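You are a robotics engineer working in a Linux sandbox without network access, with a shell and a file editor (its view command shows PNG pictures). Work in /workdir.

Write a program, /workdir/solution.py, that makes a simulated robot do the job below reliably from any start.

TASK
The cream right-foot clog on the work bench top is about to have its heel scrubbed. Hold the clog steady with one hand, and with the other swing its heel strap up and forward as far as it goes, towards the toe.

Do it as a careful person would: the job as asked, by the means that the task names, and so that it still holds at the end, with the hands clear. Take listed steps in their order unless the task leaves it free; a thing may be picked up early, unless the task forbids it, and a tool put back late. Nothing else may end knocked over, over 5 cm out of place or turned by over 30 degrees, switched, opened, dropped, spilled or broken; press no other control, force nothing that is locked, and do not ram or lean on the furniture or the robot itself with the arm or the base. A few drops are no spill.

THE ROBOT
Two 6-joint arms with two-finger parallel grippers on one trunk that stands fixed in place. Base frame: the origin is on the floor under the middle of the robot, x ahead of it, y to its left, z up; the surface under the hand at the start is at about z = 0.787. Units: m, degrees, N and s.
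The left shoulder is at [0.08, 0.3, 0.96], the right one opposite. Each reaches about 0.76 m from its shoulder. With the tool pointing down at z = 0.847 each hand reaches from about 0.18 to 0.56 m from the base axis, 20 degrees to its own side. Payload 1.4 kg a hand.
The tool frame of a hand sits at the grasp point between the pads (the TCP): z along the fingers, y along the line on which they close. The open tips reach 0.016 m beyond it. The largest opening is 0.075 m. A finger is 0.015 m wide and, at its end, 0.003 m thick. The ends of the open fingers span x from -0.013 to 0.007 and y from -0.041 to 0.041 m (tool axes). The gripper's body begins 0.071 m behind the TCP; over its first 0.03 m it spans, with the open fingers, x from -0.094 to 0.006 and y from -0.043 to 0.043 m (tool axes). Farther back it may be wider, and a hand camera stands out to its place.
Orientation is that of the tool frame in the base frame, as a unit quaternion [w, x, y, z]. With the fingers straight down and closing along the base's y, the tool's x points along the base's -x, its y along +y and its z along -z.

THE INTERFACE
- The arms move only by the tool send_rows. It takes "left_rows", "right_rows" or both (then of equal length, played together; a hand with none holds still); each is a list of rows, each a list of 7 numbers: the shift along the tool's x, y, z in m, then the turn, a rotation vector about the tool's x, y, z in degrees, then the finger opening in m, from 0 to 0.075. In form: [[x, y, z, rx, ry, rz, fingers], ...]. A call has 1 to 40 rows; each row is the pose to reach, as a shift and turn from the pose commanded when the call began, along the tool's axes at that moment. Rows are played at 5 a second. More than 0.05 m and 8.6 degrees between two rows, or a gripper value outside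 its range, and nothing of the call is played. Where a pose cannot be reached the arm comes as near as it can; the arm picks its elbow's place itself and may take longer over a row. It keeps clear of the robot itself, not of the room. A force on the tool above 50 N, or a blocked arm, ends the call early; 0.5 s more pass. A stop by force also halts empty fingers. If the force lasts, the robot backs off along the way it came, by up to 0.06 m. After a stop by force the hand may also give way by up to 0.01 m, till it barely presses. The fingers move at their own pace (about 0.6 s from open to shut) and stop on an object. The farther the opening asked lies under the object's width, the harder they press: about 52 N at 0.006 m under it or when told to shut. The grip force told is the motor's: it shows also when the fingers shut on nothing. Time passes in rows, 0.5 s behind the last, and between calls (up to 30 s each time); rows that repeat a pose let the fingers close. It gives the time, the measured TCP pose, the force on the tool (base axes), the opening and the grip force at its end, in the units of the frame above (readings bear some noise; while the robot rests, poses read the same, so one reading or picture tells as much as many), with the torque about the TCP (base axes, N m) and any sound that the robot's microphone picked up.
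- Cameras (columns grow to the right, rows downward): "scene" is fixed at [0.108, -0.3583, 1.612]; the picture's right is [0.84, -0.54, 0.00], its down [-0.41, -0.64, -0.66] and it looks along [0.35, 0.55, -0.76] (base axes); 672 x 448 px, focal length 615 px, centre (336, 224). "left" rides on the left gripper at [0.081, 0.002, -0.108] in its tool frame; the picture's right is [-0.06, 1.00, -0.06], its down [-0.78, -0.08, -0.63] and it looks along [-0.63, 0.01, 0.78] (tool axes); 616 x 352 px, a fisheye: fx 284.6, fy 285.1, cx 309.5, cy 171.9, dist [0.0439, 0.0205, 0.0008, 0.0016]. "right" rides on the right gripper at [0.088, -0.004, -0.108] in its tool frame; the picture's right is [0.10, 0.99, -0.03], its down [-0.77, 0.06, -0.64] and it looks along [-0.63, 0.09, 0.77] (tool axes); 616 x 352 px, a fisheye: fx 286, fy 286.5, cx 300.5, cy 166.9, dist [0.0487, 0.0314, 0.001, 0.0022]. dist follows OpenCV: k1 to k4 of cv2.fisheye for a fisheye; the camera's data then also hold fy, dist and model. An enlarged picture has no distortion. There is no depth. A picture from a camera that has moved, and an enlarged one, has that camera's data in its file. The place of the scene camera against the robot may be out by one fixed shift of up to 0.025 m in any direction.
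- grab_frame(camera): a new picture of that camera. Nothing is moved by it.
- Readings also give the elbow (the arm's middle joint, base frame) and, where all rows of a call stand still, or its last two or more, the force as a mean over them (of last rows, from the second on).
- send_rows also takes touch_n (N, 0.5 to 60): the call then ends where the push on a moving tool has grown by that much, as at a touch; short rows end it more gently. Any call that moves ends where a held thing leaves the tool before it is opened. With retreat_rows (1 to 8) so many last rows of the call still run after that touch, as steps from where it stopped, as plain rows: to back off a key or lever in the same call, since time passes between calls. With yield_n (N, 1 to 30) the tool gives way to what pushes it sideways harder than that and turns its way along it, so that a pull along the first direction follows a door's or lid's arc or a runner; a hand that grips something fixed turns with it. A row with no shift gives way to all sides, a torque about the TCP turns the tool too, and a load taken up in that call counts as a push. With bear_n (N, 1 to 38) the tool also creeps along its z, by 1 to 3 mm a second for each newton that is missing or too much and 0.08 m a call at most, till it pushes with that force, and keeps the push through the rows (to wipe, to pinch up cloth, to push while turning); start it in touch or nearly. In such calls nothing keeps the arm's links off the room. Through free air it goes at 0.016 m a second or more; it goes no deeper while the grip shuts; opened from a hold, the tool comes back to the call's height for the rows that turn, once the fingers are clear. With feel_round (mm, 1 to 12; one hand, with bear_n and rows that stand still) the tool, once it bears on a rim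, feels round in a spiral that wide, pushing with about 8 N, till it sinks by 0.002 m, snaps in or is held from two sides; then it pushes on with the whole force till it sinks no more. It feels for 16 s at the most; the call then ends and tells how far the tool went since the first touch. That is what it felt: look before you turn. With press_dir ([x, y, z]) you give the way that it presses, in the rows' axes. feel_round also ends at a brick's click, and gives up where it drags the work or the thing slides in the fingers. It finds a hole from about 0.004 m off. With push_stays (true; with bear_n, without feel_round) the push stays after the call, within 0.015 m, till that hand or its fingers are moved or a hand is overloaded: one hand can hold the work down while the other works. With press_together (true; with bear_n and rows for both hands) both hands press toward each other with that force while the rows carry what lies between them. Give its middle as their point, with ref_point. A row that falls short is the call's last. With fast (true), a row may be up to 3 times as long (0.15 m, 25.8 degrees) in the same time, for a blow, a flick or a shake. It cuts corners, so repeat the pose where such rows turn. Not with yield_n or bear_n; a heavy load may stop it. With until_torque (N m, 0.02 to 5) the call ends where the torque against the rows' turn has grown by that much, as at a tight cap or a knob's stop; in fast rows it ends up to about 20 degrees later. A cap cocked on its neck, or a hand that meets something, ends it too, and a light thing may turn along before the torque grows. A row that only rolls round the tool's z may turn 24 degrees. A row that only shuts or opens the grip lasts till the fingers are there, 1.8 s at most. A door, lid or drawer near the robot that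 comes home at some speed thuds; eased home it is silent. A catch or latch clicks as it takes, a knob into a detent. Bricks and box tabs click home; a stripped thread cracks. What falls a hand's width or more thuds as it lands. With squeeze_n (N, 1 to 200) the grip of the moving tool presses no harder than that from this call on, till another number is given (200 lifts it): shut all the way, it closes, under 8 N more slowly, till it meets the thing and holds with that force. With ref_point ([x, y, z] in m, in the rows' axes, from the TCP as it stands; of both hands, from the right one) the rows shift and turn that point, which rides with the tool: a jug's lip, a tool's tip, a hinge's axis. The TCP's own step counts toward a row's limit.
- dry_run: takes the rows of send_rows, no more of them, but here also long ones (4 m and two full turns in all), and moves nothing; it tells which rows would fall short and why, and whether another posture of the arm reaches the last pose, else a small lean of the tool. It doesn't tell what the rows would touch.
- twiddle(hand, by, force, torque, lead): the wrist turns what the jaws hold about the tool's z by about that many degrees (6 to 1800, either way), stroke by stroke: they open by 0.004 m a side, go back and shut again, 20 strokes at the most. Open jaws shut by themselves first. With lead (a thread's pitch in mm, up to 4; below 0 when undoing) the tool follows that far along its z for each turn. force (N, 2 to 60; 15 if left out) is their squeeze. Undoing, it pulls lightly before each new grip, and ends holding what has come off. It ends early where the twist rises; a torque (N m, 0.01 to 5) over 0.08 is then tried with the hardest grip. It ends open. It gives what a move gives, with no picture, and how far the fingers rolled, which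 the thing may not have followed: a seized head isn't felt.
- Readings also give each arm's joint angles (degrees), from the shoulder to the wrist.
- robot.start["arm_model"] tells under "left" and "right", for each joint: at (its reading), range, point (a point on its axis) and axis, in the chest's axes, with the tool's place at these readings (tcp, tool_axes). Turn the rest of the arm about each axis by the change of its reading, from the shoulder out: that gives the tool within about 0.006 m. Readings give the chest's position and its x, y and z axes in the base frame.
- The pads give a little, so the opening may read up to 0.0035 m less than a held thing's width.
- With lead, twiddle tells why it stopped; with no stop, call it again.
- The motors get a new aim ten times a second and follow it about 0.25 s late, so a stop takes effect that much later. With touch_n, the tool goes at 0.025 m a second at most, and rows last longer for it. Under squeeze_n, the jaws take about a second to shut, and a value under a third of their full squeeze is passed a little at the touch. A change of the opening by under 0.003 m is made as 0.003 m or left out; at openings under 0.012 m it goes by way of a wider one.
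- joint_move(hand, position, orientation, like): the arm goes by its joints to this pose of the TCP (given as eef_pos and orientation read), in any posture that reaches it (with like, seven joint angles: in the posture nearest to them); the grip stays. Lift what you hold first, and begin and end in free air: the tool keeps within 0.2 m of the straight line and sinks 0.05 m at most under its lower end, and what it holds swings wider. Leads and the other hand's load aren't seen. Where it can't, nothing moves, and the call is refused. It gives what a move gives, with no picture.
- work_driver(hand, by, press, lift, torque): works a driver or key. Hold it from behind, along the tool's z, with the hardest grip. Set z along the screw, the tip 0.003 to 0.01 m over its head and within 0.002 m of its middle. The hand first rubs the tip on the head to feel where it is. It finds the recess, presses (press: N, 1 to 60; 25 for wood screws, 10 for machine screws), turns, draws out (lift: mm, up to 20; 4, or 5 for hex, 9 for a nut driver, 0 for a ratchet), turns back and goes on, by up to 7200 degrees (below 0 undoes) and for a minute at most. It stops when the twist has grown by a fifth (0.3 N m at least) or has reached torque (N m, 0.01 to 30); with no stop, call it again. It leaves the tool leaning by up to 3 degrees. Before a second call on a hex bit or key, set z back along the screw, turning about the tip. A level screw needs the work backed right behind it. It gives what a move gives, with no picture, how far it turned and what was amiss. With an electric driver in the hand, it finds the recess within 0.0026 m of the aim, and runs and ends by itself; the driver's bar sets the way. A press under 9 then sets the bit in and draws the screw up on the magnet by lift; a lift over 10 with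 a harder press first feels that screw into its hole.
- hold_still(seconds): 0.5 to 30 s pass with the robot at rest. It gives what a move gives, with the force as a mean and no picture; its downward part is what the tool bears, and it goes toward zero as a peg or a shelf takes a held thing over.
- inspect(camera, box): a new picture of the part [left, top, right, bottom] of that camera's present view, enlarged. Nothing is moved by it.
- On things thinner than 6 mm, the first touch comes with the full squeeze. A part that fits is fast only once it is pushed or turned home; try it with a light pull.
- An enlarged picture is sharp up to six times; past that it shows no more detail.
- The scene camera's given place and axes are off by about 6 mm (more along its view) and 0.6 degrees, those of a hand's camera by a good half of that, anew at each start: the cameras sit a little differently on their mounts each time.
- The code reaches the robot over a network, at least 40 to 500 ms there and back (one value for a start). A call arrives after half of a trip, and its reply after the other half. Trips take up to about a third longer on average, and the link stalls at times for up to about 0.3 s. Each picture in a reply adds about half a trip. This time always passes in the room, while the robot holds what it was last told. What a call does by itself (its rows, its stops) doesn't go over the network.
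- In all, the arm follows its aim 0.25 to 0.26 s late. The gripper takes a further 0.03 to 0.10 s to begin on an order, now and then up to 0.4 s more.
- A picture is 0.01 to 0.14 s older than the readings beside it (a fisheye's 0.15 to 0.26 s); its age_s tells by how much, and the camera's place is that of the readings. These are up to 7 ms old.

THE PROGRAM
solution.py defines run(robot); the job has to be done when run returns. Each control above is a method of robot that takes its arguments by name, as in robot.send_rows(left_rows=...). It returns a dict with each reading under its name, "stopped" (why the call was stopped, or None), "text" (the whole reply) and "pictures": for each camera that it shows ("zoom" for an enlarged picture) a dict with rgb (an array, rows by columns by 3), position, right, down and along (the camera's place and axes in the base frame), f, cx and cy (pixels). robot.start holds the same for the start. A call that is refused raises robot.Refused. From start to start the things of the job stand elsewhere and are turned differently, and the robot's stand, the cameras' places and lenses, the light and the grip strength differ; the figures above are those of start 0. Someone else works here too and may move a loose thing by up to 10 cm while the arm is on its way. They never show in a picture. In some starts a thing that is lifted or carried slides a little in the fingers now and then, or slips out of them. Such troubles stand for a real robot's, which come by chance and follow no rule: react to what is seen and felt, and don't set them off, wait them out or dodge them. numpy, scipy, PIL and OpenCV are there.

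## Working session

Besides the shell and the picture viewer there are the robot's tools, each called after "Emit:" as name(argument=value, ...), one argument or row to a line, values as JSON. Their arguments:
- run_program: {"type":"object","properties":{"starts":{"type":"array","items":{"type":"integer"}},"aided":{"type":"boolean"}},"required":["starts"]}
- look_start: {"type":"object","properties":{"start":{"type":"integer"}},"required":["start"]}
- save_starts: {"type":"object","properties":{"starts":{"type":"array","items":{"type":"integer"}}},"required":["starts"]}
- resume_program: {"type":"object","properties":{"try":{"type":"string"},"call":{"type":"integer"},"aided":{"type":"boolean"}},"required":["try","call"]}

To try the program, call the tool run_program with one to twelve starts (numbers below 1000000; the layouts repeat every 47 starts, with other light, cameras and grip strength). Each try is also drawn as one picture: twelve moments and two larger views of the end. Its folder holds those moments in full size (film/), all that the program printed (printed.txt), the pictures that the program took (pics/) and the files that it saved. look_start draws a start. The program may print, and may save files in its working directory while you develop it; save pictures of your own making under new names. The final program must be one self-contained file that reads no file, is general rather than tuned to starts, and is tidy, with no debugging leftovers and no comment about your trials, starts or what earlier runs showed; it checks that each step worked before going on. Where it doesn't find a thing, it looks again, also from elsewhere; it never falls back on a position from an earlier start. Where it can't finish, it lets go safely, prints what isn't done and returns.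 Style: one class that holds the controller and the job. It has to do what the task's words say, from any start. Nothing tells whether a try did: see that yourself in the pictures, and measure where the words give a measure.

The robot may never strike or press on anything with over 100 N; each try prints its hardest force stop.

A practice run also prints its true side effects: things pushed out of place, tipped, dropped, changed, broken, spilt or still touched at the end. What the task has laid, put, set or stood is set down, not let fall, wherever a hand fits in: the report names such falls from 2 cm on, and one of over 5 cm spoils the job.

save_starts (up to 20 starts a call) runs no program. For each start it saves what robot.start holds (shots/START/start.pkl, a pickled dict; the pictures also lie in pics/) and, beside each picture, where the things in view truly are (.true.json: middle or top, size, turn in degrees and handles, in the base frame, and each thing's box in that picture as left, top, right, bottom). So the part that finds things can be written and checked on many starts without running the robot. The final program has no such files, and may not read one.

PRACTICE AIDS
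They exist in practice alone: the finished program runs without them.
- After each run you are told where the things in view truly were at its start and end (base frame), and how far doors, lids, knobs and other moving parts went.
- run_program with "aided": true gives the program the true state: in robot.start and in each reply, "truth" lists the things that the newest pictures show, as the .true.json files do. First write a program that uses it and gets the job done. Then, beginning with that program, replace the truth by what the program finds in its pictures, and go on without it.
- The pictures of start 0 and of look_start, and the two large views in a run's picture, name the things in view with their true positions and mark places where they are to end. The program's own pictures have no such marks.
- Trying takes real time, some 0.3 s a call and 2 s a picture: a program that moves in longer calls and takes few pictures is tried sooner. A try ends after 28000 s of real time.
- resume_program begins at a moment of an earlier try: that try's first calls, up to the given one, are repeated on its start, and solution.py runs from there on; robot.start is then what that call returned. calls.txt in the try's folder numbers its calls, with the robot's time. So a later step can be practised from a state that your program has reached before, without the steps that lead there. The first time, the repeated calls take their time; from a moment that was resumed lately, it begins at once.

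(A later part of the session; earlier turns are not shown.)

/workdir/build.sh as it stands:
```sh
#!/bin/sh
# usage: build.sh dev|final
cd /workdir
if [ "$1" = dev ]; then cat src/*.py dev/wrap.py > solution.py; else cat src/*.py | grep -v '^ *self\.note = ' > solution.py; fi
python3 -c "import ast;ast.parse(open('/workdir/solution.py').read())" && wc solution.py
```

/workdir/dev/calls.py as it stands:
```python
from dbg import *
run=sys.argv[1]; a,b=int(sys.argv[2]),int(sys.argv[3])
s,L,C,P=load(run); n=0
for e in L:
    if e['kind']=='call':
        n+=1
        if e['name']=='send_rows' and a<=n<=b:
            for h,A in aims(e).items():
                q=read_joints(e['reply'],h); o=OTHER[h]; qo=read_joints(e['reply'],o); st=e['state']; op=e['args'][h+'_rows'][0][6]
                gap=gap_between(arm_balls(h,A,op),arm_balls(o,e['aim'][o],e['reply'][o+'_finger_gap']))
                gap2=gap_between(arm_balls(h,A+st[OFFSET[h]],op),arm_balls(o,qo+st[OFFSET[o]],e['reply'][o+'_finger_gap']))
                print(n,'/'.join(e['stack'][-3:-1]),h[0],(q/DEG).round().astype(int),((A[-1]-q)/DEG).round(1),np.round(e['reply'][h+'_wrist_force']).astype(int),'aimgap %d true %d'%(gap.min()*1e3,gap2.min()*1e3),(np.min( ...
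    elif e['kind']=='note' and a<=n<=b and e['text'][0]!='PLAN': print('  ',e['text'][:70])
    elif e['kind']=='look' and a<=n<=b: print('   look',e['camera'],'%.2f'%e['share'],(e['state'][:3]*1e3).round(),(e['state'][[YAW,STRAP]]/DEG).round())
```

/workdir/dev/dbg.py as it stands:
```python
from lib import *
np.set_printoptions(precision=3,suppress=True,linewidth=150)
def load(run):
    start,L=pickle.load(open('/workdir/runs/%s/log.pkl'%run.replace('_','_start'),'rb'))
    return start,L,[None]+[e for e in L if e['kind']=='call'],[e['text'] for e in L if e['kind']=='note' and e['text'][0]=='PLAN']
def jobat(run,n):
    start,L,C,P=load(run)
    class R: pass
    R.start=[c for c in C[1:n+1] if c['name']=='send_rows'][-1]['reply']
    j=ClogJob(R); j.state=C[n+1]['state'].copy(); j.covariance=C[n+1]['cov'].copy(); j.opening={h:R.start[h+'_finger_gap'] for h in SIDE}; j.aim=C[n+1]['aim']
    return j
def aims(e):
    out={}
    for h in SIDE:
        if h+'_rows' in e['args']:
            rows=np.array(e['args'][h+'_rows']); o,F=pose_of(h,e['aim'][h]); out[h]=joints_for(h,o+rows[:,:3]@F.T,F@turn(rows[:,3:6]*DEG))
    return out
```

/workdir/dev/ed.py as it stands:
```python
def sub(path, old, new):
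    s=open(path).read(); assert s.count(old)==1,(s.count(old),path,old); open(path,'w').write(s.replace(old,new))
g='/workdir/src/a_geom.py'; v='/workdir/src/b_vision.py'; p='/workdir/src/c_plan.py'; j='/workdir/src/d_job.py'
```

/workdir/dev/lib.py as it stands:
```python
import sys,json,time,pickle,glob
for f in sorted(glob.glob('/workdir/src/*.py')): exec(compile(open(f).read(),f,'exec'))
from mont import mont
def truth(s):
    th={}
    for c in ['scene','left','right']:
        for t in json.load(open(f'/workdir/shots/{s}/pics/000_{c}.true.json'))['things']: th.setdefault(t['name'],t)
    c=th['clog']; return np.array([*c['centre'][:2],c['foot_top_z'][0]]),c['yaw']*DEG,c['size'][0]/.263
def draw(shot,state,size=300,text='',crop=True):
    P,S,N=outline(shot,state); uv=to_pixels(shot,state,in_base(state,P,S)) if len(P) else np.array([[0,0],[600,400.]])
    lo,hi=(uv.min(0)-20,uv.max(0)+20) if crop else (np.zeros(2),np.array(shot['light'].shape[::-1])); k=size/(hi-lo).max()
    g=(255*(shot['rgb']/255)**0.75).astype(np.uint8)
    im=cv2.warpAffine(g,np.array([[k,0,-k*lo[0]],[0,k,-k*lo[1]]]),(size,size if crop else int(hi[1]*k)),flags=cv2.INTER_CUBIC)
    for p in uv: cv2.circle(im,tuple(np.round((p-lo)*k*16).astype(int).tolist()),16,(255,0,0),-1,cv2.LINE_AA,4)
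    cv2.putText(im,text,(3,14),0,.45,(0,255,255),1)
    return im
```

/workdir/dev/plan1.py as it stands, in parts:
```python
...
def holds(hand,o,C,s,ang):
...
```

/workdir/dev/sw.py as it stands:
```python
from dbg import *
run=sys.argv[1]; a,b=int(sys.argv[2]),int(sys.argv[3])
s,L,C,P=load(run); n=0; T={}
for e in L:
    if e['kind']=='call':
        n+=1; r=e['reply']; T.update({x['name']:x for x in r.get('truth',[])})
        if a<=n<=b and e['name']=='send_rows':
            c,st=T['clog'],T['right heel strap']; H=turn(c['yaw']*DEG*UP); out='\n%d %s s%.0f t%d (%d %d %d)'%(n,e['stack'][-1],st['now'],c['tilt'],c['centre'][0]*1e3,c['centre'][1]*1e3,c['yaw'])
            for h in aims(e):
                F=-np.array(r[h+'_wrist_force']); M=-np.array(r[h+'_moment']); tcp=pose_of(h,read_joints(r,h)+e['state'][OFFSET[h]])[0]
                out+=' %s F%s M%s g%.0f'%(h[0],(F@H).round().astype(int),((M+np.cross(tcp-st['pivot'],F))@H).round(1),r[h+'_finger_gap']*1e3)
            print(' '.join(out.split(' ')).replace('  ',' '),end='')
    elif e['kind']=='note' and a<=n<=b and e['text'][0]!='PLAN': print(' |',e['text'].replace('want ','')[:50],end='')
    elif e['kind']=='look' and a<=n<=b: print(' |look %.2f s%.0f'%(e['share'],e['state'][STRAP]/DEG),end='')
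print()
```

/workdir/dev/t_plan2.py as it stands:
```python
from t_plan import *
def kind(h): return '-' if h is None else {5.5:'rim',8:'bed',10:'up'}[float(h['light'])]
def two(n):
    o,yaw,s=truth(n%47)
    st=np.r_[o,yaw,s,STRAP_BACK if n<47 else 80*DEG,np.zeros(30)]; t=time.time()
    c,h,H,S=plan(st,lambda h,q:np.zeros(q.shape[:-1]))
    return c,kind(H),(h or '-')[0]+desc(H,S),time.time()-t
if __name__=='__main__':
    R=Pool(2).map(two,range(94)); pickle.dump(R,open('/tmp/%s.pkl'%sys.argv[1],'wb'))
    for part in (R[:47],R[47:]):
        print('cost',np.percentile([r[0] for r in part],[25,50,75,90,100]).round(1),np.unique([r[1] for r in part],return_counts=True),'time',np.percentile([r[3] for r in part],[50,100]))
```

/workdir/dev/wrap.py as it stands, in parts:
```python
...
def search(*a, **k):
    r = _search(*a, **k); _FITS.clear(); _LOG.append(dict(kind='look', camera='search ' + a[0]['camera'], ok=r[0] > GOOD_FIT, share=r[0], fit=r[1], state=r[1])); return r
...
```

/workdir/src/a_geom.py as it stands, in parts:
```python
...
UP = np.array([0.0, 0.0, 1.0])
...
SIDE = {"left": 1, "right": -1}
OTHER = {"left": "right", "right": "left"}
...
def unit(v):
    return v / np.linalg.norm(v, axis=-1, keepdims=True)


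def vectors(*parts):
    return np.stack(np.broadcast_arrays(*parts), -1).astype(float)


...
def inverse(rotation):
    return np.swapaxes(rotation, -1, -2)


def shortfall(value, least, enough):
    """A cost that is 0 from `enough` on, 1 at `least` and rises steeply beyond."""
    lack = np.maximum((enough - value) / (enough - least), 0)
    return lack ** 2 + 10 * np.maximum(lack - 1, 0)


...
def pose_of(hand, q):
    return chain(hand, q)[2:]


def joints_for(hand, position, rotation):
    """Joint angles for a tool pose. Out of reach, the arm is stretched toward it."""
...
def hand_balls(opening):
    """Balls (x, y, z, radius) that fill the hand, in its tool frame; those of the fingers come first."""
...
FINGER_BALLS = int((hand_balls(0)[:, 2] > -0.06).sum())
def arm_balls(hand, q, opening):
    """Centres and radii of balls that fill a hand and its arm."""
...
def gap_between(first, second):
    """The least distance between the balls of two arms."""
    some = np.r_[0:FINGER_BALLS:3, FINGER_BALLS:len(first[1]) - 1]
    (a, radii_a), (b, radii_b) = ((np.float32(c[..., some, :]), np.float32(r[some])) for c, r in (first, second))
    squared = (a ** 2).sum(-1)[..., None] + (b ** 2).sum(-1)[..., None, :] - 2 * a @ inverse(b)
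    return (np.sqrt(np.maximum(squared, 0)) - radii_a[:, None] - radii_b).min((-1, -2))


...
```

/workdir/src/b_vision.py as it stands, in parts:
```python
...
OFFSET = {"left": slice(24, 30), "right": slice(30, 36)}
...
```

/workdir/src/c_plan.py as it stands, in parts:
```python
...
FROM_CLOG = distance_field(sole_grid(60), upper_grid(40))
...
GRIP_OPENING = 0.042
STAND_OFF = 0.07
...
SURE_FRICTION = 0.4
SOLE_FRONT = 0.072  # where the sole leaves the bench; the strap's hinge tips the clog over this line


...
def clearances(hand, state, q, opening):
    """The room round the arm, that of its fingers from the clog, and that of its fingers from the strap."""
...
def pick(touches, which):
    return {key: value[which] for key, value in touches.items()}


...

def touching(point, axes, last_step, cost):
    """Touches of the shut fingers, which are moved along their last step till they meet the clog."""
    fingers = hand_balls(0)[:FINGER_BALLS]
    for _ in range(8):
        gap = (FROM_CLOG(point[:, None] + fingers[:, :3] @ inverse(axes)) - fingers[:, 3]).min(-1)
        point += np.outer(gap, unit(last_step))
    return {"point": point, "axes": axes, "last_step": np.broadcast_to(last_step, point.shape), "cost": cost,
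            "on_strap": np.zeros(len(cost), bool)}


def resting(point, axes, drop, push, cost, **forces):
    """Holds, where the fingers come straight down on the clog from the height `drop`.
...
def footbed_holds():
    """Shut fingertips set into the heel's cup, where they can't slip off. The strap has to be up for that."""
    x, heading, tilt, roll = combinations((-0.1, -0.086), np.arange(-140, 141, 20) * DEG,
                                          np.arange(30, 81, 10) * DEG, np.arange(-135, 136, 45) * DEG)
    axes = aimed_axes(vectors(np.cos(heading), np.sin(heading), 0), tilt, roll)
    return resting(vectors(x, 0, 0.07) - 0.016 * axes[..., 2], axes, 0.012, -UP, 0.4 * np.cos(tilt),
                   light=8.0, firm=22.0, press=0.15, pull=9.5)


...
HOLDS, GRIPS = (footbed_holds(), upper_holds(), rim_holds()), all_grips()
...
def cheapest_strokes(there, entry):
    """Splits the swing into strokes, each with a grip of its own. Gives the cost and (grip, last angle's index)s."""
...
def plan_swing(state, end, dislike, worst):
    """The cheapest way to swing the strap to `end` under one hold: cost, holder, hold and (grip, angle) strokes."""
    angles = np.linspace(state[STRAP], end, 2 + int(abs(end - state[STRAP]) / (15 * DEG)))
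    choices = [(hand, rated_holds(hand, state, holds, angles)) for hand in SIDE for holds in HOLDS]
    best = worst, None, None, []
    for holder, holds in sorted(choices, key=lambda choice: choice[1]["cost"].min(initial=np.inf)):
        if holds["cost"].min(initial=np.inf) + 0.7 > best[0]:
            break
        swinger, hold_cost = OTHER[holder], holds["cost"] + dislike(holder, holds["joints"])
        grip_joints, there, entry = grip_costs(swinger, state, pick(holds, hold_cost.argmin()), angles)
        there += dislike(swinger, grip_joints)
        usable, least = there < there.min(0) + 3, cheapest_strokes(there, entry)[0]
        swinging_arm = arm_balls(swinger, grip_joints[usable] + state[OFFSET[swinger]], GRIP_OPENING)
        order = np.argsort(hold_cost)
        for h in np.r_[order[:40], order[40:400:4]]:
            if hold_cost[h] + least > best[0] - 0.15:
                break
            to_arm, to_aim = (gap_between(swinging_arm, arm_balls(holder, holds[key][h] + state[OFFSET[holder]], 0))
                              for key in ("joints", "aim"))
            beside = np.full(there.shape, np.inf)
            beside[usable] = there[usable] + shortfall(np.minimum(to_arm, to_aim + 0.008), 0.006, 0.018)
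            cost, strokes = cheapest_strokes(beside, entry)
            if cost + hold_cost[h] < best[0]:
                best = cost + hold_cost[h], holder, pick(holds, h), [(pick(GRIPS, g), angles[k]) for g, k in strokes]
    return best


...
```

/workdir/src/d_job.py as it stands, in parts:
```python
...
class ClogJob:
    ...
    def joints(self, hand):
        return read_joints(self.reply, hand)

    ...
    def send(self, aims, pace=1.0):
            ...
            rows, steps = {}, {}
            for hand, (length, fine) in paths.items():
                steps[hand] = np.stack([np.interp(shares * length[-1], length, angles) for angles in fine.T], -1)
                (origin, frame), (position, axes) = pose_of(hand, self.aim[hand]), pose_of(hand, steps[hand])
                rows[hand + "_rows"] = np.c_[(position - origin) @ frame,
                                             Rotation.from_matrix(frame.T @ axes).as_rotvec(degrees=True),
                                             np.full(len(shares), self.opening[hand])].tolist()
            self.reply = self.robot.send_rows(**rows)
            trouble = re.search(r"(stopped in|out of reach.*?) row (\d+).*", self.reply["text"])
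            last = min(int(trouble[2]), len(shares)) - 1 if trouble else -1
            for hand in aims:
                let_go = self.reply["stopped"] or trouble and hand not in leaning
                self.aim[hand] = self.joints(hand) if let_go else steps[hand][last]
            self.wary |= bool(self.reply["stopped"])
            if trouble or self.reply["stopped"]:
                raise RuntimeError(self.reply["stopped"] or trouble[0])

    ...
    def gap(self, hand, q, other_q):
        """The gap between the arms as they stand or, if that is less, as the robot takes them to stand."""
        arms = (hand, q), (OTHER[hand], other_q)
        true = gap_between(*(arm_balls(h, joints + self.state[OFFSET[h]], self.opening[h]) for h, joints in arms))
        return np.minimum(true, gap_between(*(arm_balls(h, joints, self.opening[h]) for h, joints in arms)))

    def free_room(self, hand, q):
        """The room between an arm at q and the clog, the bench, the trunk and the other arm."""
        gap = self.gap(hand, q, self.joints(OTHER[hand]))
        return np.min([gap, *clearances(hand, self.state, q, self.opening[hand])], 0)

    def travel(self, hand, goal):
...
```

```bash
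cd /workdir; cp -r src src_v7; cd dev; export OMP_NUM_THREADS=1 OPENBLAS_NUM_THREADS=1; python3 calls.py 062_2067 53 68; python3 sw.py 062_2067 58 68; python3 calls.py 062_2067 80 88
```

```text
   look right 1.00 [425. -61. 796.] [224.  80.]
   look left 0.97 [426. -61. 795.] [224.  80.]
55 reach_in/glide l [-16  58  50  62 -40 -57] [-0.1  0.5  0.8 -0.7  0.3 -0.4] [1 1 1] aimgap 156 true 154 [56 26 68]
   look left 0.97 [425. -61. 795.] [224.  80.]
57 reach_in/glide l [-17  58  54  56 -40 -59] [-0.1  0.6 -0.1  0.   0.3 -0. ] [1 1 0] aimgap 152 true 150 [51 15 69]
   look left 0.97 [425. -61. 795.] [224.  80.]
59 reach_in/glide l [-18  59  55  53 -39 -60] [-0.2  1.   0.1 -0.3  0.4 -0. ] [0 1 2] aimgap 148 true 146 [47  6 69]
   look left 0.87 [425. -60. 795.] [224.  80.]
61 reach_in/trim l [-18  59  54  55 -38 -60] [-0.   0.1  0.3 -0.6  0.6  0.1] [-6  1  0] aimgap 147 true 144 [48 12 69]
62 reach_in/trim l [-18  59  54  54 -38 -60] [-0.1  0.1 -0.1 -0.1  0.6 -0.1] [-5  1 -1] aimgap 146 true 144 [49 12 69]
   want miss 5
63 hold_down/glide l [-18  60  55  51 -40 -60] [-0.2  0.9  0.7 -0.4 -0.3  0.2] [4 0 2] aimgap 148 true 146 [40 -3 69]
64 guarded/attempt l [-18  60  56  50 -37 -60] [-0.6  3.   1.7  1.7  3.8  0.8] [-5  2  7] aimgap 152 true 150 [ 0 -5 70]
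   want rest [-11.   1.  -4.]
65 stand_before/travel r [ 64  38  78  74 -52 -80] [ 1.1  4.  -7.  -2.8  1.  -6.8] [-2 -6  0] aimgap -17 true -3 [48 70 34]
66 stand_before/travel r [ 60   1  92  70 -31   7] [ 0.1 -1.3  0.2  0.2 -0.1  0.3] [4 3 2] aimgap 29 true 43 [48 74 44]
   SETBACK out of reach, approached as far as the arm can: row 18 (row 18
67 release_clog/guarded l [-18  60  56  50 -38 -60] [-0.1  0.4 -0.1 -0.2  1.1  0.2] [-6  2  2] aimgap 161 true 147 [ 9 -5 71]
67 release_clog/guarded r [ 60   1  92  70 -31   7] [-0.  -0.3 -0.   0.7 -0.3  0.5] [0 1 0] aimgap 160 true 149 [ 48 107 103]
68 release_clog/back_off l [-13  55  50  64 -39 -54] [ 0.1 -1.2 -0.   0.1 -0.7  0.4] [ 2 -1 -2] aimgap 149 true 143 [47  4 69]
 |look 0.97 s80
59 move s81 t0 (429 -62 -137) l F[ 0 1 -2] M[ 0. -0. -0.] g0 |look 0.87 s80
61 move s81 t0 (429 -62 -137) l F[-4 5 0] M[-0.1 -0. -0.5] g0
62 move s81 t0 (429 -62 -137) l F[-3 4 1] M[-0.1 0.1 -0.4] g0 | miss 5
63 move s81 t0 (429 -62 -137) l F[ 2 -3 -2] M[ 0.2 -0.2 0.1] g0
64 hold_down s81 t14 (441 -53 -136) l F[-3 5 -7] M[ 0.1 -0.5 -0.4] g0 | rest [-11.   1.  -4.]
65 move s81 t14 (441 -53 -136) r F[-5 -3 0] M[ 0.3 -0.5 -0.5] g42
66 move s81 t14 (441 -53 -136) r F[ 5 0 -2] M[0.2 1.2 0.4] g42 | SETBACK out of reach, approached as far as the arm
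67 ease s81 t12 (439 -54 -136) l F[-3 6 -2] M[ 0.1 -0.2 -0.5] g0 r F[0 1 0] M[-0.1 0.1 0.2] g42
68 move s81 t0 (434 -58 -137) l F[ 1 -2 2] M[0. 0.1 0.2] g0
   look left 0.90 [430. -56. 796.] [223.  80.]
81 reach_in/glide l [-16  61  57  49 -50 -59] [-0.2  0.7  0.8 -0.7  0.4 -0.3] [-1  0  2] aimgap 173 true 161 [37  2 68]
   look left 0.88 [430. -56. 795.] [224.  80.]
   want miss 1
83 hold_down/glide l [-16  61  59  46 -51 -59] [-0.2  0.7  0.3  0.1  1.1  0.4] [-4  2  3] aimgap 174 true 163 [31 -4 69]
84 guarded/attempt l [-15  62  58  46 -48 -58] [-0.5  2.7  1.7  1.5  4.6  0.5] [2 2 8] aimgap 176 true 165 [ 1 -5 71]
   want rest [-9.  0. -5.]
85 stand_before/travel r [ 56  33  63  76 -46  76] [ 0.8  4.6 -3.3 -0.3 -2.9  7.6] [-4 -8 -4] aimgap 6 true 3 [47 79 45]
86 stand_before/travel r [ 58  -3 103  62 -31  -2] [-0.  -1.2  0.6 -0.1  1.  -0.1] [1 2 2] aimgap 60 true 50 [47 83 67]
   SETBACK out of reach, approached as far as the arm can: row 12 (row 12
87 release_clog/guarded l [-15  61  58  46 -49 -58] [-0.1  0.3 -0.1 -0.   1.3  0.1] [-9  1  1] aimgap 177 true 166 [12 -4 71]
87 release_clog/guarded r [ 58  -3 103  61 -31  -2] [-0.2 -0.3  0.1  0.6  0.5  0.3] [ 1 -3 -2] aimgap 176 true 168 [ 48 108  83]
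88 release_clog/back_off l [ -9  58  52  63 -50 -49] [ 0.1 -0.9 -0.8  0.6 -0.6  0.3] [ 0 -1 -1] aimgap 168 true 162 [44  7 69]
```

View /workdir/runs/062_start2067/film.png

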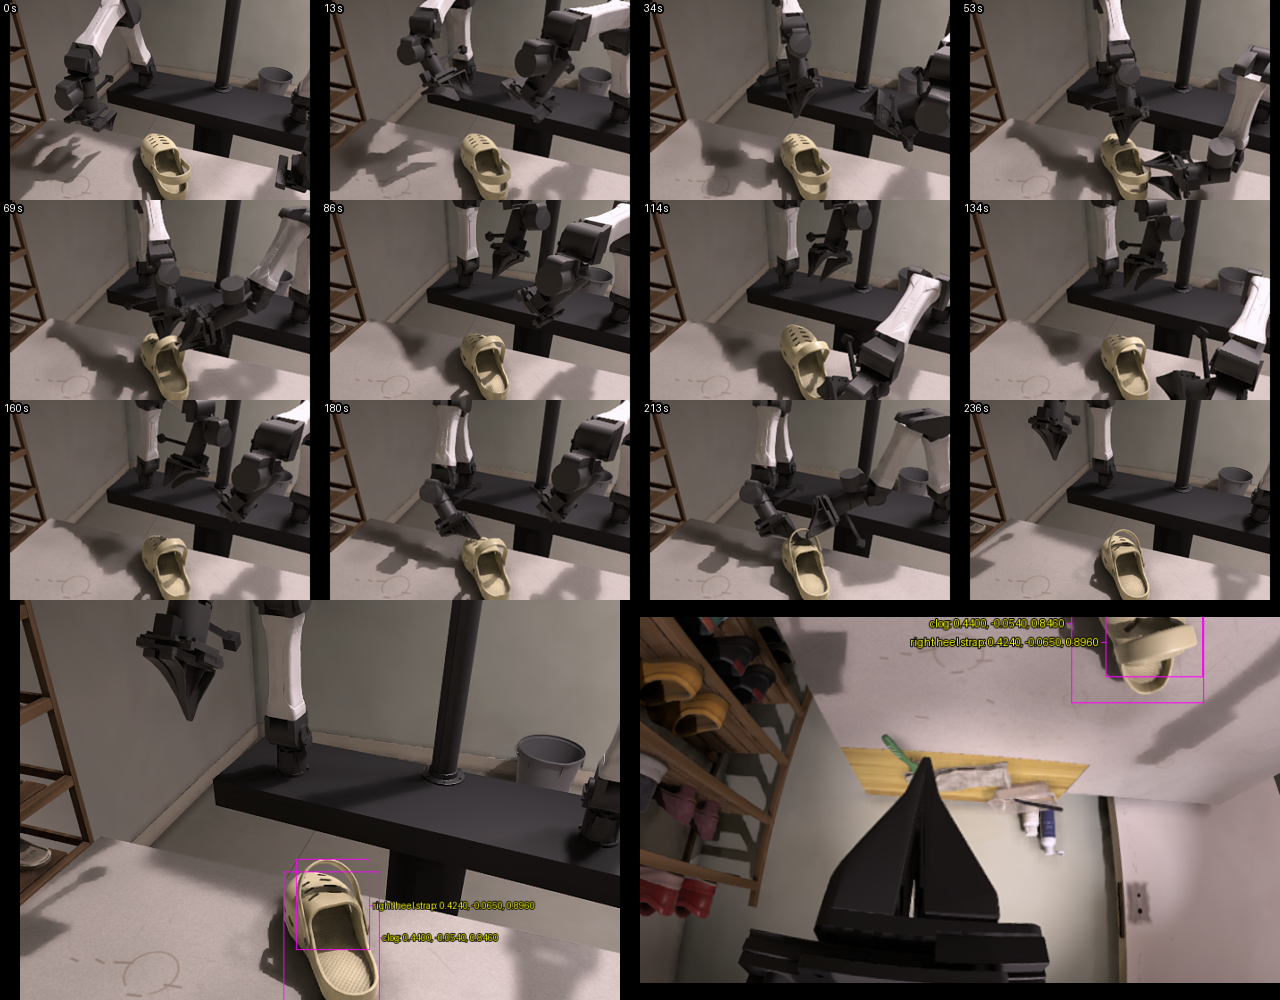

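```bash
cd /workdir/dev; export OMP_NUM_THREADS=1 OPENBLAS_NUM_THREADS=1; cat > near.py <<'E'
from dbg import *
import glob,re
H=HOLDS[0]; f=hand_balls(0)[:FINGER_BALLS]
c=H['point'][:,None]+f[:,:3]@inverse(H['axes']); gap=FROM_CLOG(c)-f[:,3]; k=gap.argmin(1); cx=c[np.arange(len(k)),k]
print(len(k),'touch by tip',(f[k,2]>0.005).sum(),'contact x<-112',(cx[:,0]<-0.112).sum(),'rear gap<3mm',(np.where(c[...,0]<-0.112,gap,1).min(1)<0.003).sum())
s,L,C,P=load('062_2067')
for p in P[1:3]:
    h=p[2]; c=h['point']+f[:,:3]@h['axes'].T; gap=FROM_CLOG(c)-f[:,3]; print('contact',(c[gap.argmin()]*1e3).round(),'tip gap',(gap[:4].min()*1e3).round())
print('FB',FINGER_BALLS,len(hand_balls(0)))
for fn in sorted(glob.glob('/workdir/runs/0[346]*/log.pkl')):
    run=fn.split('/')[-2].replace('start','')
    if run<'037': continue
    s,L,C,P=load(run)
    for n,e in enumerate(C):
        if e and e['name']=='send_rows' and 'meet the other arm' in e['reply']['text']:
            row=int(re.search(r'row (\d+)',e['reply']['text'])[1]); A=aims(e)
            q={h:A[h][min(row,len(A[h]))-1] if h in A else e['aim'][h] for h in SIDE}
            (a,ra),(b,rb)=(arm_balls(h,q[h],e['reply'][h+'_finger_gap']) for h in SIDE)
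            d=np.linalg.norm(a[:,None]-b,axis=-1)-ra[:,None]-rb; i,j=np.unravel_index(d.argmin(),d.shape)
            print(run,n,e['stack'][-2:],list(A),'row %d/%d'%(row,len(list(A.values())[0])),'gap %.0f'%(d.min()*1e3),'L',i-FINGER_BALLS,'R',j-FINGER_BALLS)
E
python3 near.py
```

```text
1260 touch by tip 537 contact x<-112 300 rear gap<3mm 374
contact [-126.  -10.   57.] tip gap 15.0
contact [-126.  -11.   56.] tip gap 16.0
FB 52 64
037_2020 64 ['travel', 'move'] ['right'] row 13/15 gap 8 L 22 R 12
037_2023 40 ['attempt', 'swing'] ['left', 'right'] row 1/4 gap -6 L 12 R 1
038_2033 90 ['travel', 'move'] ['left'] row 6/7 gap -12 L 12 R 21
045_2059 71 ['back_off', 'move'] ['right'] row 5/7 gap -23 L 15 R 12
045_2059 73 ['back_off', 'move'] ['left'] row 1/8 gap -16 L 14 R 12
045_2062 67 ['glide', 'move'] ['right'] row 2/4 gap 22 L 17 R 1
062_2067 65 ['travel', 'move'] ['right'] row 18/19 gap -17 L 22 R 12
062_2067 85 ['travel', 'move'] ['right'] row 12/13 gap 6 L 16 R 12
062_3009 59 ['travel', 'move'] ['right'] row 12/13 gap -14 L 12 R 1
```

```bash
cd /workdir/dev; export OMP_NUM_THREADS=1 OPENBLAS_NUM_THREADS=1; cat > bed.py <<'E'
from dbg import *
import glob
f=hand_balls(0)[:FINGER_BALLS]; out={8.0:[],5.5:[]}
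for fn in sorted(glob.glob('/workdir/runs/0[46]*/log.pkl')):
    run=fn.split('/')[-2].replace('start','')
    if run<'043': continue
    s,L,C,P=load(run); T={}; h=None; cur=None
    for e in L:
        if e['kind']=='note' and e['text'][0]=='PLAN': h=e['text'][2]; cur=None
        if e['kind']=='call':
            T.update({x['name']:x for x in e['reply'].get('truth',[])})
            if e['stack'][-1:]==['hold_down'] and h['light'] in out:
                c=h['point']+f[:,:3]@h['axes'].T; gap=FROM_CLOG(c)-f[:,3]; p=c[gap.argmin()]*1e3
                cur=[round(p[0]),round(p[1]),round(gap[:4].min()*1e3),round(T['clog']['tilt']),0]; out[h['light']].append(cur)
            if cur and 'swing' in e['stack']: cur[4]=max(cur[4],round(T['clog']['tilt']))
for k in out: print(k,' '.join('(%d %d g%d t%d/%d)'%tuple(c) for c in sorted(out[k])))
E
python3 bed.py
```

```text
8.0 (-126 -11 g16 t12/0) (-126 -10 g15 t14/0) (-122 -8 g9 t0/0) (-121 -7 g13 t0/1) (-120 -5 g4 t0/0) (-120 5 g4 t3/1) (-115 -23 g13 t0/3) (-115 17 g6 t0/0) (-113 -23 g11 t1/0) (-112 -25 g14 t0/0) (-112 -25 g14 t0/3) (-112 -25 g14 t0/3) (-111 -22 g9 t1/2) (-111 -21 g7 t0/2) (-111 21 g7 t0/0) (-109 -21 g5 t0/2) (-109 21 g5 t0/0) (-106 -28 g15 t0/2) (-104 3 g0 t0/2) (-104 28 g15 t2/3) (-102 4 g0 t0/0) (-102 4 g0 t0/0) (-102 4 g0 t0/0) (-102 4 g0 t0/2) (-98 -25 g13 t0/0) (-90 28 g15 t0/1) (-90 28 g15 t1/2)
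5.5 (-128 10 g6 t0/2) (-126 -11 g6 t0/12) (-125 -13 g6 t0/0) (-125 -13 g6 t0/1) (-125 -11 g6 t0/1) (-125 -11 g6 t0/1) (-125 -11 g14 t1/0) (-125 13 g6 t0/1) (-124 -12 g5 t0/1) (-122 15 g6 t0/0) (-120 -19 g6 t0/4) (-112 23 g11 t1/7)
```

```bash
cd /workdir/dev; export OMP_NUM_THREADS=1 OPENBLAS_NUM_THREADS=1; python3 t_plan2.py w20; python3 - <<'E'
from ed import *
sub(p,'''SOLE_FRONT = 0.072  # where the sole leaves the bench; the strap's hinge tips the clog over this line
''','''SOLE_BACK, SOLE_FRONT = -0.118, 0.072  # where the sole leaves the bench; the clog tips over these lines
''')
sub(p,'''def touching(point, axes, last_step, cost):
    """Touches of the shut fingers, which are moved along their last step till they meet the clog."""
    fingers = hand_balls(0)[:FINGER_BALLS]
    for _ in range(8):
        gap = (FROM_CLOG(point[:, None] + fingers[:, :3] @ inverse(axes)) - fingers[:, 3]).min(-1)
        point += np.outer(gap, unit(last_step))
''','''def shut_fingers(point, axes):
    """The centres of the balls that fill the shut fingers, and their gaps from the clog."""
    fingers = hand_balls(0)[:FINGER_BALLS]
    centres = point[:, None] + fingers[:, :3] @ inverse(axes)
    return centres, FROM_CLOG(centres) - fingers[:, 3]


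def touching(point, axes, last_step, cost):
    """Touches of the shut fingers, which are moved along their last step till they meet the clog."""
    for _ in range(8):
        point += np.outer(shut_fingers(point, axes)[1].min(-1), unit(last_step))
''')
sub(p,'''    return resting(vectors(x, 0, 0.07) - 0.016 * axes[..., 2], axes, 0.012, -UP, 0.4 * np.cos(tilt),
                   light=8.0, firm=22.0, press=0.15, pull=9.5)
''','''    holds = resting(vectors(x, 0, 0.07) - 0.016 * axes[..., 2], axes, 0.012, -UP, 0.4 * np.cos(tilt),
                    light=8.0, firm=22.0, press=0.15, pull=9.5)
    centres, gaps = shut_fingers(holds["point"], axes)
    return pick(holds, ((centres[..., 0] > SOLE_BACK) | (gaps > 0.002)).all(1))
''')
sub(p,'''        swinging_arm = arm_balls(swinger, grip_joints[usable] + state[OFFSET[swinger]], GRIP_OPENING)
''','''        tcp, axes = pose_of(swinger, grip_joints[usable] + state[OFFSET[swinger]])
        swinging, waiting = (arm_balls(swinger, joints_for(swinger, tcp - back * axes[..., 2], axes), GRIP_OPENING)
                             for back in (0, STAND_OFF))
''')
sub(p,'''            to_arm, to_aim = (gap_between(swinging_arm, arm_balls(holder, holds[key][h] + state[OFFSET[holder]], 0))
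                              for key in ("joints", "aim"))
            beside = np.full(there.shape, np.inf)
            beside[usable] = there[usable] + shortfall(np.minimum(to_arm, to_aim + 0.008), 0.006, 0.018)
            cost, strokes = cheapest_strokes(beside, entry)
''','''            arm, aim = (arm_balls(holder, holds[key][h] + state[OFFSET[holder]], 0) for key in ("joints", "aim"))
            crowding = np.full((2, *there.shape), np.inf)
            for part, balls in zip(crowding, (swinging, waiting)):
                gap = np.minimum(gap_between(balls, arm), gap_between(balls, aim) + 0.008)
                part[usable] = shortfall(gap, 0.006, 0.018)
            cost, strokes = cheapest_strokes(there + crowding[0], entry + crowding[1])
''')
sub(j,'''        gap = self.gap(hand, q, self.joints(OTHER[hand]))
        return np.min([gap, *clearances(hand, self.state, q, self.opening[hand])], 0)
''','''        gaps = [self.gap(hand, q, self.joints(OTHER[hand]))]
        if self.holding == OTHER[hand]:
            gaps.append(self.gap(hand, q, self.aim[self.holding]) + 0.004)
        return np.min([*gaps, *clearances(hand, self.state, q, self.opening[hand])], 0)
''')
E
python3 t_plan2.py so; python3 - <<'E'
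import pickle
B=pickle.load(open('/tmp/w20.pkl','rb')); R=pickle.load(open('/tmp/so.pkl','rb'))
for n,(b,r) in enumerate(zip(B,R)):
    if r[0]>b[0]+0.6 or r[0]>7: print(n,round(b[0],1),round(r[0],1),r[1],r[2])
E
```

```text
cost [ 3.   3.5  5.1  7.4 11.4] (array(['rim', 'up'], dtype='<U3'), array([ 7, 40])) time [ 6.51463509 27.33859015]
cost [1.  1.2 3.  4.  5.7] (array(['bed', 'rim', 'up'], dtype='<U3'), array([36,  3,  8])) time [1.78447127 3.54269385]
cost [ 3.1  3.5  5.1  7.4 11.4] (array(['rim', 'up'], dtype='<U3'), array([ 7, 40])) time [ 7.56026435 38.53553724]
cost [1.1 1.3 3.  4.  5.7] (array(['bed', 'rim', 'up'], dtype='<U3'), array([36,  3,  8])) time [1.87473011 6.23826385]
1 11.4 11.4 rim lH(-113,0 a35 t18) 64:(y-35 p91 w20) 135:(y-29 p64 w13)
3 8.0 8.0 up lH(4,0 a-140 t50) 80:(y36 p-44 w0)
8 7.8 7.8 up lH(4,0 a-160 t35) 80:(y35 p-64 w7)
13 7.2 7.2 up lH(4,0 a180 t50) 66:(y37 p-87 w7) 80:(y38 p-77 w0)
30 9.8 9.8 up rH(4,0 a180 t35) 80:(y-40 p94 w20)
40 8.1 8.1 up lH(4,0 a180 t50) 51:(y37 p-87 w7) 80:(y38 p-77 w0)
```

```bash
cd /workdir; ./build.sh dev
```

```text
 1379  8918 72276 solution.py
```

Emit:
run_program(
  starts=[2067,2059,2062,4088,4100,4101,4102,4103,4104,4105,4106,4107],
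  aided=true,
)

```text
start 2067: the program ran to its end; ended at 281 s after 158 calls; force stops 0; side effects: none; picture: runs/063_start2067/film.png
truly, at the start (base frame, m): clog middle [0.43, -0.062, 0.846], turned -138.0 degrees; right heel strap middle [0.491, -0.005, 0.875], turned to 22.0 degrees (shut 8.0, open 135.0)
truly, at the end (base frame, m): clog middle [0.427, -0.057, 0.846], turned -140.0 degrees; right heel strap middle [0.411, -0.067, 0.896], turned to 135.0 degrees (shut 8.0, open 135.0)
truly, parts that move: right heel strap turns from 8 (shut) to 135 (open) degrees: 22 at the start, 21.9 to 135 on the way, 135 at the end; polish drawer slides from 0 (shut) to 358 (open) mm: 0 at the start, 0 to 0 on the way, 0 at the end; brush drawer slides from 0 (shut) to 358 (open) mm: 0 at the start, 0 to 0 on the way, 0 at the end
Setback: the clog isn't seen where it was
Setback: out of reach, approached as far as the arm can: row 9 (row 9: the arm would meet the other arm; short by 0.025 m and 7.0 degrees)
The heel strap is right forward.

start 2059: the program ran to its end; ended at 168 s after 97 calls; force stops 0; side effects: none; picture: runs/063_start2059/film.png
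truly, at the start (base frame, m): clog middle [0.55, -0.067, 0.748], turned -150.0 degrees; right heel strap middle [0.615, -0.027, 0.775], turned to 22.0 degrees (shut 8.0, open 135.0); polish drawer middle [0.537, -0.178, 0.595], slid to 0.0 (shut 0.0, open 0.331)
truly, at the end (base frame, m): clog middle [0.554, -0.067, 0.748], turned -152.0 degrees; right heel strap middle [0.538, -0.074, 0.794], turned to 135.0 degrees (shut 8.0, open 135.0)
truly, parts that move: right heel strap turns from 8 (shut) to 135 (open) degrees: 22 at the start, 22 to 135 on the way, 135 at the end; polish drawer slides from 0 (shut) to 331 (open) mm: 0 at the start, 0 to 0 on the way, 0 at the end; brush drawer slides from 0 (shut) to 331 (open) mm: 60.3 at the start, 60.3 to 60.3 on the way, 60.3 at the end
The heel strap is right forward.

start 2062: the program ran to its end; ended at 243 s after 129 calls; force stops 0; side effects: none; picture: runs/063_start2062/film.png
truly, at the start (base frame, m): clog middle [0.401, 0.07, 0.85], turned -57.0 degrees; right heel strap middle [0.353, 0.138, 0.878], turned to 22.0 degrees (shut 8.0, open 135.0); brush drawer middle [0.519, 0.352, 0.679], slid to 0.0536 (shut 0.0, open 0.358)
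truly, at the end (base frame, m): clog middle [0.442, -0.006, 0.85], turned -57.0 degrees; right heel strap middle [0.45, -0.023, 0.899], turned to 135.0 degrees (shut 8.0, open 135.0)
truly, parts that move: right heel strap turns from 8 (shut) to 135 (open) degrees: 22 at the start, 22 to 135 on the way, 135 at the end; brush drawer slides from 0 (shut) to 358 (open) mm: 53.6 at the start, 53.6 to 53.6 on the way, 53.6 at the end; polish drawer slides from 0 (shut) to 358 (open) mm: 0 at the start, 0 to 0 on the way, 0 at the end
Setback: the clog isn't seen where it was
Setback: out of reach, approached as far as the arm can: row 2 (row 2: the arm would meet the other arm; short by 0.005 m and 0.0 degrees)
The heel strap is right forward.

start 4088: the program ran to its end; ended at 265 s after 125 calls; force stops 0; side effects: none; picture: runs/063_start4088/film.png
truly, at the start (base frame, m): clog middle [0.43, -0.062, 0.846], turned -138.0 degrees; right heel strap middle [0.491, -0.005, 0.875], turned to 22.0 degrees (shut 8.0, open 135.0)
truly, at the end (base frame, m): clog middle [0.512, -0.087, 0.846], turned -130.0 degrees; right heel strap middle [0.498, -0.1, 0.896], turned to 135.0 degrees (shut 8.0, open 135.0)
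truly, parts that move: right heel strap turns from 8 (shut) to 135 (open) degrees: 22 at the start, 22 to 135 on the way, 135 at the end; polish drawer slides from 0 (shut) to 358 (open) mm: 0 at the start, 0 to 0 on the way, 0 at the end; brush drawer slides from 0 (shut) to 358 (open) mm: 0 at the start, 0 to 0 on the way, 0 at the end
Setback: the clog isn't seen where it was
The heel strap is right forward.

start 4100: the program ran to its end; ended at 217 s after 127 calls; force stops 0; side effects: none; picture: runs/063_start4100/film.png
truly, at the start (base frame, m): clog middle [0.538, 0.054, 0.713], turned -173.0 degrees; right heel strap middle [0.613, 0.066, 0.739], turned to 22.0 degrees (shut 8.0, open 135.0); polish drawer middle [0.614, -0.13, 0.568], slid to 0.0 (shut 0.0, open 0.325)
truly, at the end (base frame, m): clog middle [0.513, -0.026, 0.713], turned -165.0 degrees; right heel strap middle [0.496, -0.028, 0.758], turned to 135.0 degrees (shut 8.0, open 135.0)
truly, parts that move: right heel strap turns from 8 (shut) to 135 (open) degrees: 22 at the start, 22 to 135 on the way, 135 at the end; polish drawer slides from 0 (shut) to 325 (open) mm: 0 at the start, 0 to 0 on the way, 0 at the end; brush drawer slides from 0 (shut) to 325 (open) mm: 56.5 at the start, 56.5 to 56.5 on the way, 56.5 at the end
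Setback: the clog isn't seen where it was
The heel strap is right forward.

start 4101: the program ran to its end; ended at 204 s after 93 calls; force stops 0; side effects: none; picture: runs/063_start4101/film.png
truly, at the start (base frame, m): clog middle [0.461, 0.111, 0.808], turned 138.0 degrees; right heel strap middle [0.523, 0.058, 0.836], turned to 22.0 degrees (shut 8.0, open 135.0); polish drawer middle [0.526, -0.23, 0.642], slid to 0.0 (shut 0.0, open 0.35)
truly, at the end (base frame, m): clog middle [0.462, 0.109, 0.808], turned 139.0 degrees; right heel strap middle [0.449, 0.123, 0.856], turned to 135.0 degrees (shut 8.0, open 135.0)
truly, parts that move: right heel strap turns from 8 (shut) to 135 (open) degrees: 22 at the start, 21.7 to 135 on the way, 135 at the end; polish drawer slides from 0 (shut) to 350 (open) mm: 0 at the start, 0 to 0 on the way, 0 at the end; brush drawer slides from 0 (shut) to 350 (open) mm: 0 at the start, 0 to 0 on the way, 0 at the end
The heel strap is right forward.

start 4102: the program ran to its end; ended at 199 s after 107 calls; force stops 0; side effects: none; picture: runs/063_start4102/film.png
truly, at the start (base frame, m): clog middle [0.613, 0.154, 0.773], turned 146.0 degrees; right heel strap middle [0.676, 0.114, 0.799], turned to 22.0 degrees (shut 8.0, open 135.0)
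truly, at the end (base frame, m): clog middle [0.614, 0.15, 0.773], turned 143.0 degrees; right heel strap middle [0.601, 0.162, 0.818], turned to 135.0 degrees (shut 8.0, open 135.0)
truly, parts that move: right heel strap turns from 8 (shut) to 135 (open) degrees: 22 at the start, 22 to 135 on the way, 135 at the end; polish drawer slides from 0 (shut) to 321 (open) mm: 0 at the start, 0 to 0 on the way, 0 at the end; brush drawer slides from 0 (shut) to 321 (open) mm: 0 at the start, 0 to 0 on the way, 0 at the end; flip lid turns from 0 (shut) to 175 (open) degrees: 172 at the start, 172 to 172 on the way, 172 at the end
The heel strap is right forward.

start 4103: the program ran to its end; ended at 227 s after 124 calls; force stops 0; side effects: none; picture: runs/063_start4103/film.png
truly, at the start (base frame, m): clog middle [0.362, -0.111, 0.847], turned 137.0 degrees; right heel strap middle [0.425, -0.166, 0.876], turned to 22.0 degrees (shut 8.0, open 135.0)
truly, at the end (base frame, m): clog middle [0.394, -0.156, 0.847], turned 140.0 degrees; right heel strap middle [0.381, -0.143, 0.897], turned to 135.0 degrees (shut 8.0, open 135.0)
truly, parts that move: right heel strap turns from 8 (shut) to 135 (open) degrees: 22 at the start, 22 to 135 on the way, 135 at the end; polish drawer slides from 0 (shut) to 358 (open) mm: 0 at the start, 0 to 0 on the way, 0 at the end
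Setback: the clog isn't seen where it was
The heel strap is right forward.

start 4104: the program ran to its end; ended at 145 s after 91 calls; force stops 0; side effects: none; picture: runs/063_start4104/film.png
truly, at the start (base frame, m): clog middle [0.432, 0.257, 0.773], turned -15.0 degrees; right heel strap middle [0.36, 0.275, 0.799], turned to 22.0 degrees (shut 8.0, open 135.0); polish drawer middle [0.528, -0.17, 0.618], slid to 0.0 (shut 0.0, open 0.321)
truly, at the end (base frame, m): clog middle [0.431, 0.257, 0.773], turned -13.0 degrees; right heel strap middle [0.447, 0.252, 0.818], turned to 135.0 degrees (shut 8.0, open 135.0)
truly, parts that move: right heel strap turns from 8 (shut) to 135 (open) degrees: 22 at the start, 20.9 to 135 on the way, 135 at the end; polish drawer slides from 0 (shut) to 321 (open) mm: 0 at the start, 0 to 0 on the way, 0 at the end; brush drawer slides from 0 (shut) to 321 (open) mm: 0 at the start, 0 to 0 on the way, 0 at the end
The heel strap is right forward.

start 4105: the program ran to its end; ended at 202 s after 107 calls; force stops 0; side effects: none; picture: runs/063_start4105/film.png
truly, at the start (base frame, m): clog middle [0.593, -0.047, 0.77], turned 139.0 degrees; right heel strap middle [0.656, -0.098, 0.798], turned to 22.0 degrees (shut 8.0, open 135.0)
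truly, at the end (base frame, m): clog middle [0.542, -0.071, 0.77], turned 147.0 degrees; right heel strap middle [0.527, -0.059, 0.819], turned to 135.0 degrees (shut 8.0, open 135.0)
truly, parts that move: right heel strap turns from 8 (shut) to 135 (open) degrees: 22 at the start, 21.1 to 135 on the way, 135 at the end; polish drawer slides from 0 (shut) to 350 (open) mm: 0 at the start, 0 to 0 on the way, 0 at the end; brush drawer slides from 0 (shut) to 350 (open) mm: 59.4 at the start, 59.4 to 59.4 on the way, 59.4 at the end
Setback: the clog isn't seen where it was
The heel strap is right forward.

start 4106: the program ran to its end; ended at 179 s after 95 calls; force stops 0; side effects: none; picture: runs/063_start4106/film.png
truly, at the start (base frame, m): clog middle [0.472, -0.096, 0.671], turned -106.0 degrees; right heel strap middle [0.49, -0.025, 0.696], turned to 22.0 degrees (shut 8.0, open 135.0)
truly, at the end (base frame, m): clog middle [0.471, -0.097, 0.671], turned -107.0 degrees; right heel strap middle [0.464, -0.112, 0.715], turned to 135.0 degrees (shut 8.0, open 135.0)
truly, parts that move: right heel strap turns from 8 (shut) to 135 (open) degrees: 22 at the start, 22 to 135 on the way, 135 at the end; polish drawer slides from 0 (shut) to 315 (open) mm: 0 at the start, 0 to 0 on the way, 0 at the end; brush drawer slides from 0 (shut) to 315 (open) mm: 0 at the start, 0 to 0 on the way, 0 at the end
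The heel strap is right forward.

start 4107: the program ran to its end; ended at 219 s after 109 calls; force stops 0; side effects: none; picture: runs/063_start4107/film.png
truly, at the start (base frame, m): clog middle [0.411, -0.136, 0.77], turned -120.0 degrees; right heel strap middle [0.451, -0.063, 0.799], turned to 22.0 degrees (shut 8.0, open 135.0); polish drawer middle [0.483, -0.296, 0.609], slid to 0.0 (shut 0.0, open 0.358)
truly, at the end (base frame, m): clog middle [0.415, -0.137, 0.77], turned -117.0 degrees; right heel strap middle [0.404, -0.153, 0.82], turned to 135.0 degrees (shut 8.0, open 135.0)
truly, parts that move: right heel strap turns from 8 (shut) to 135 (open) degrees: 22 at the start, 21.4 to 135 on the way, 135 at the end; polish drawer slides from 0 (shut) to 358 (open) mm: 0 at the start, 0 to 0 on the way, 0 at the end; brush drawer slides from 0 (shut) to 358 (open) mm: 51 at the start, 51 to 51 on the way, 51 at the end
The heel strap is right forward.
```

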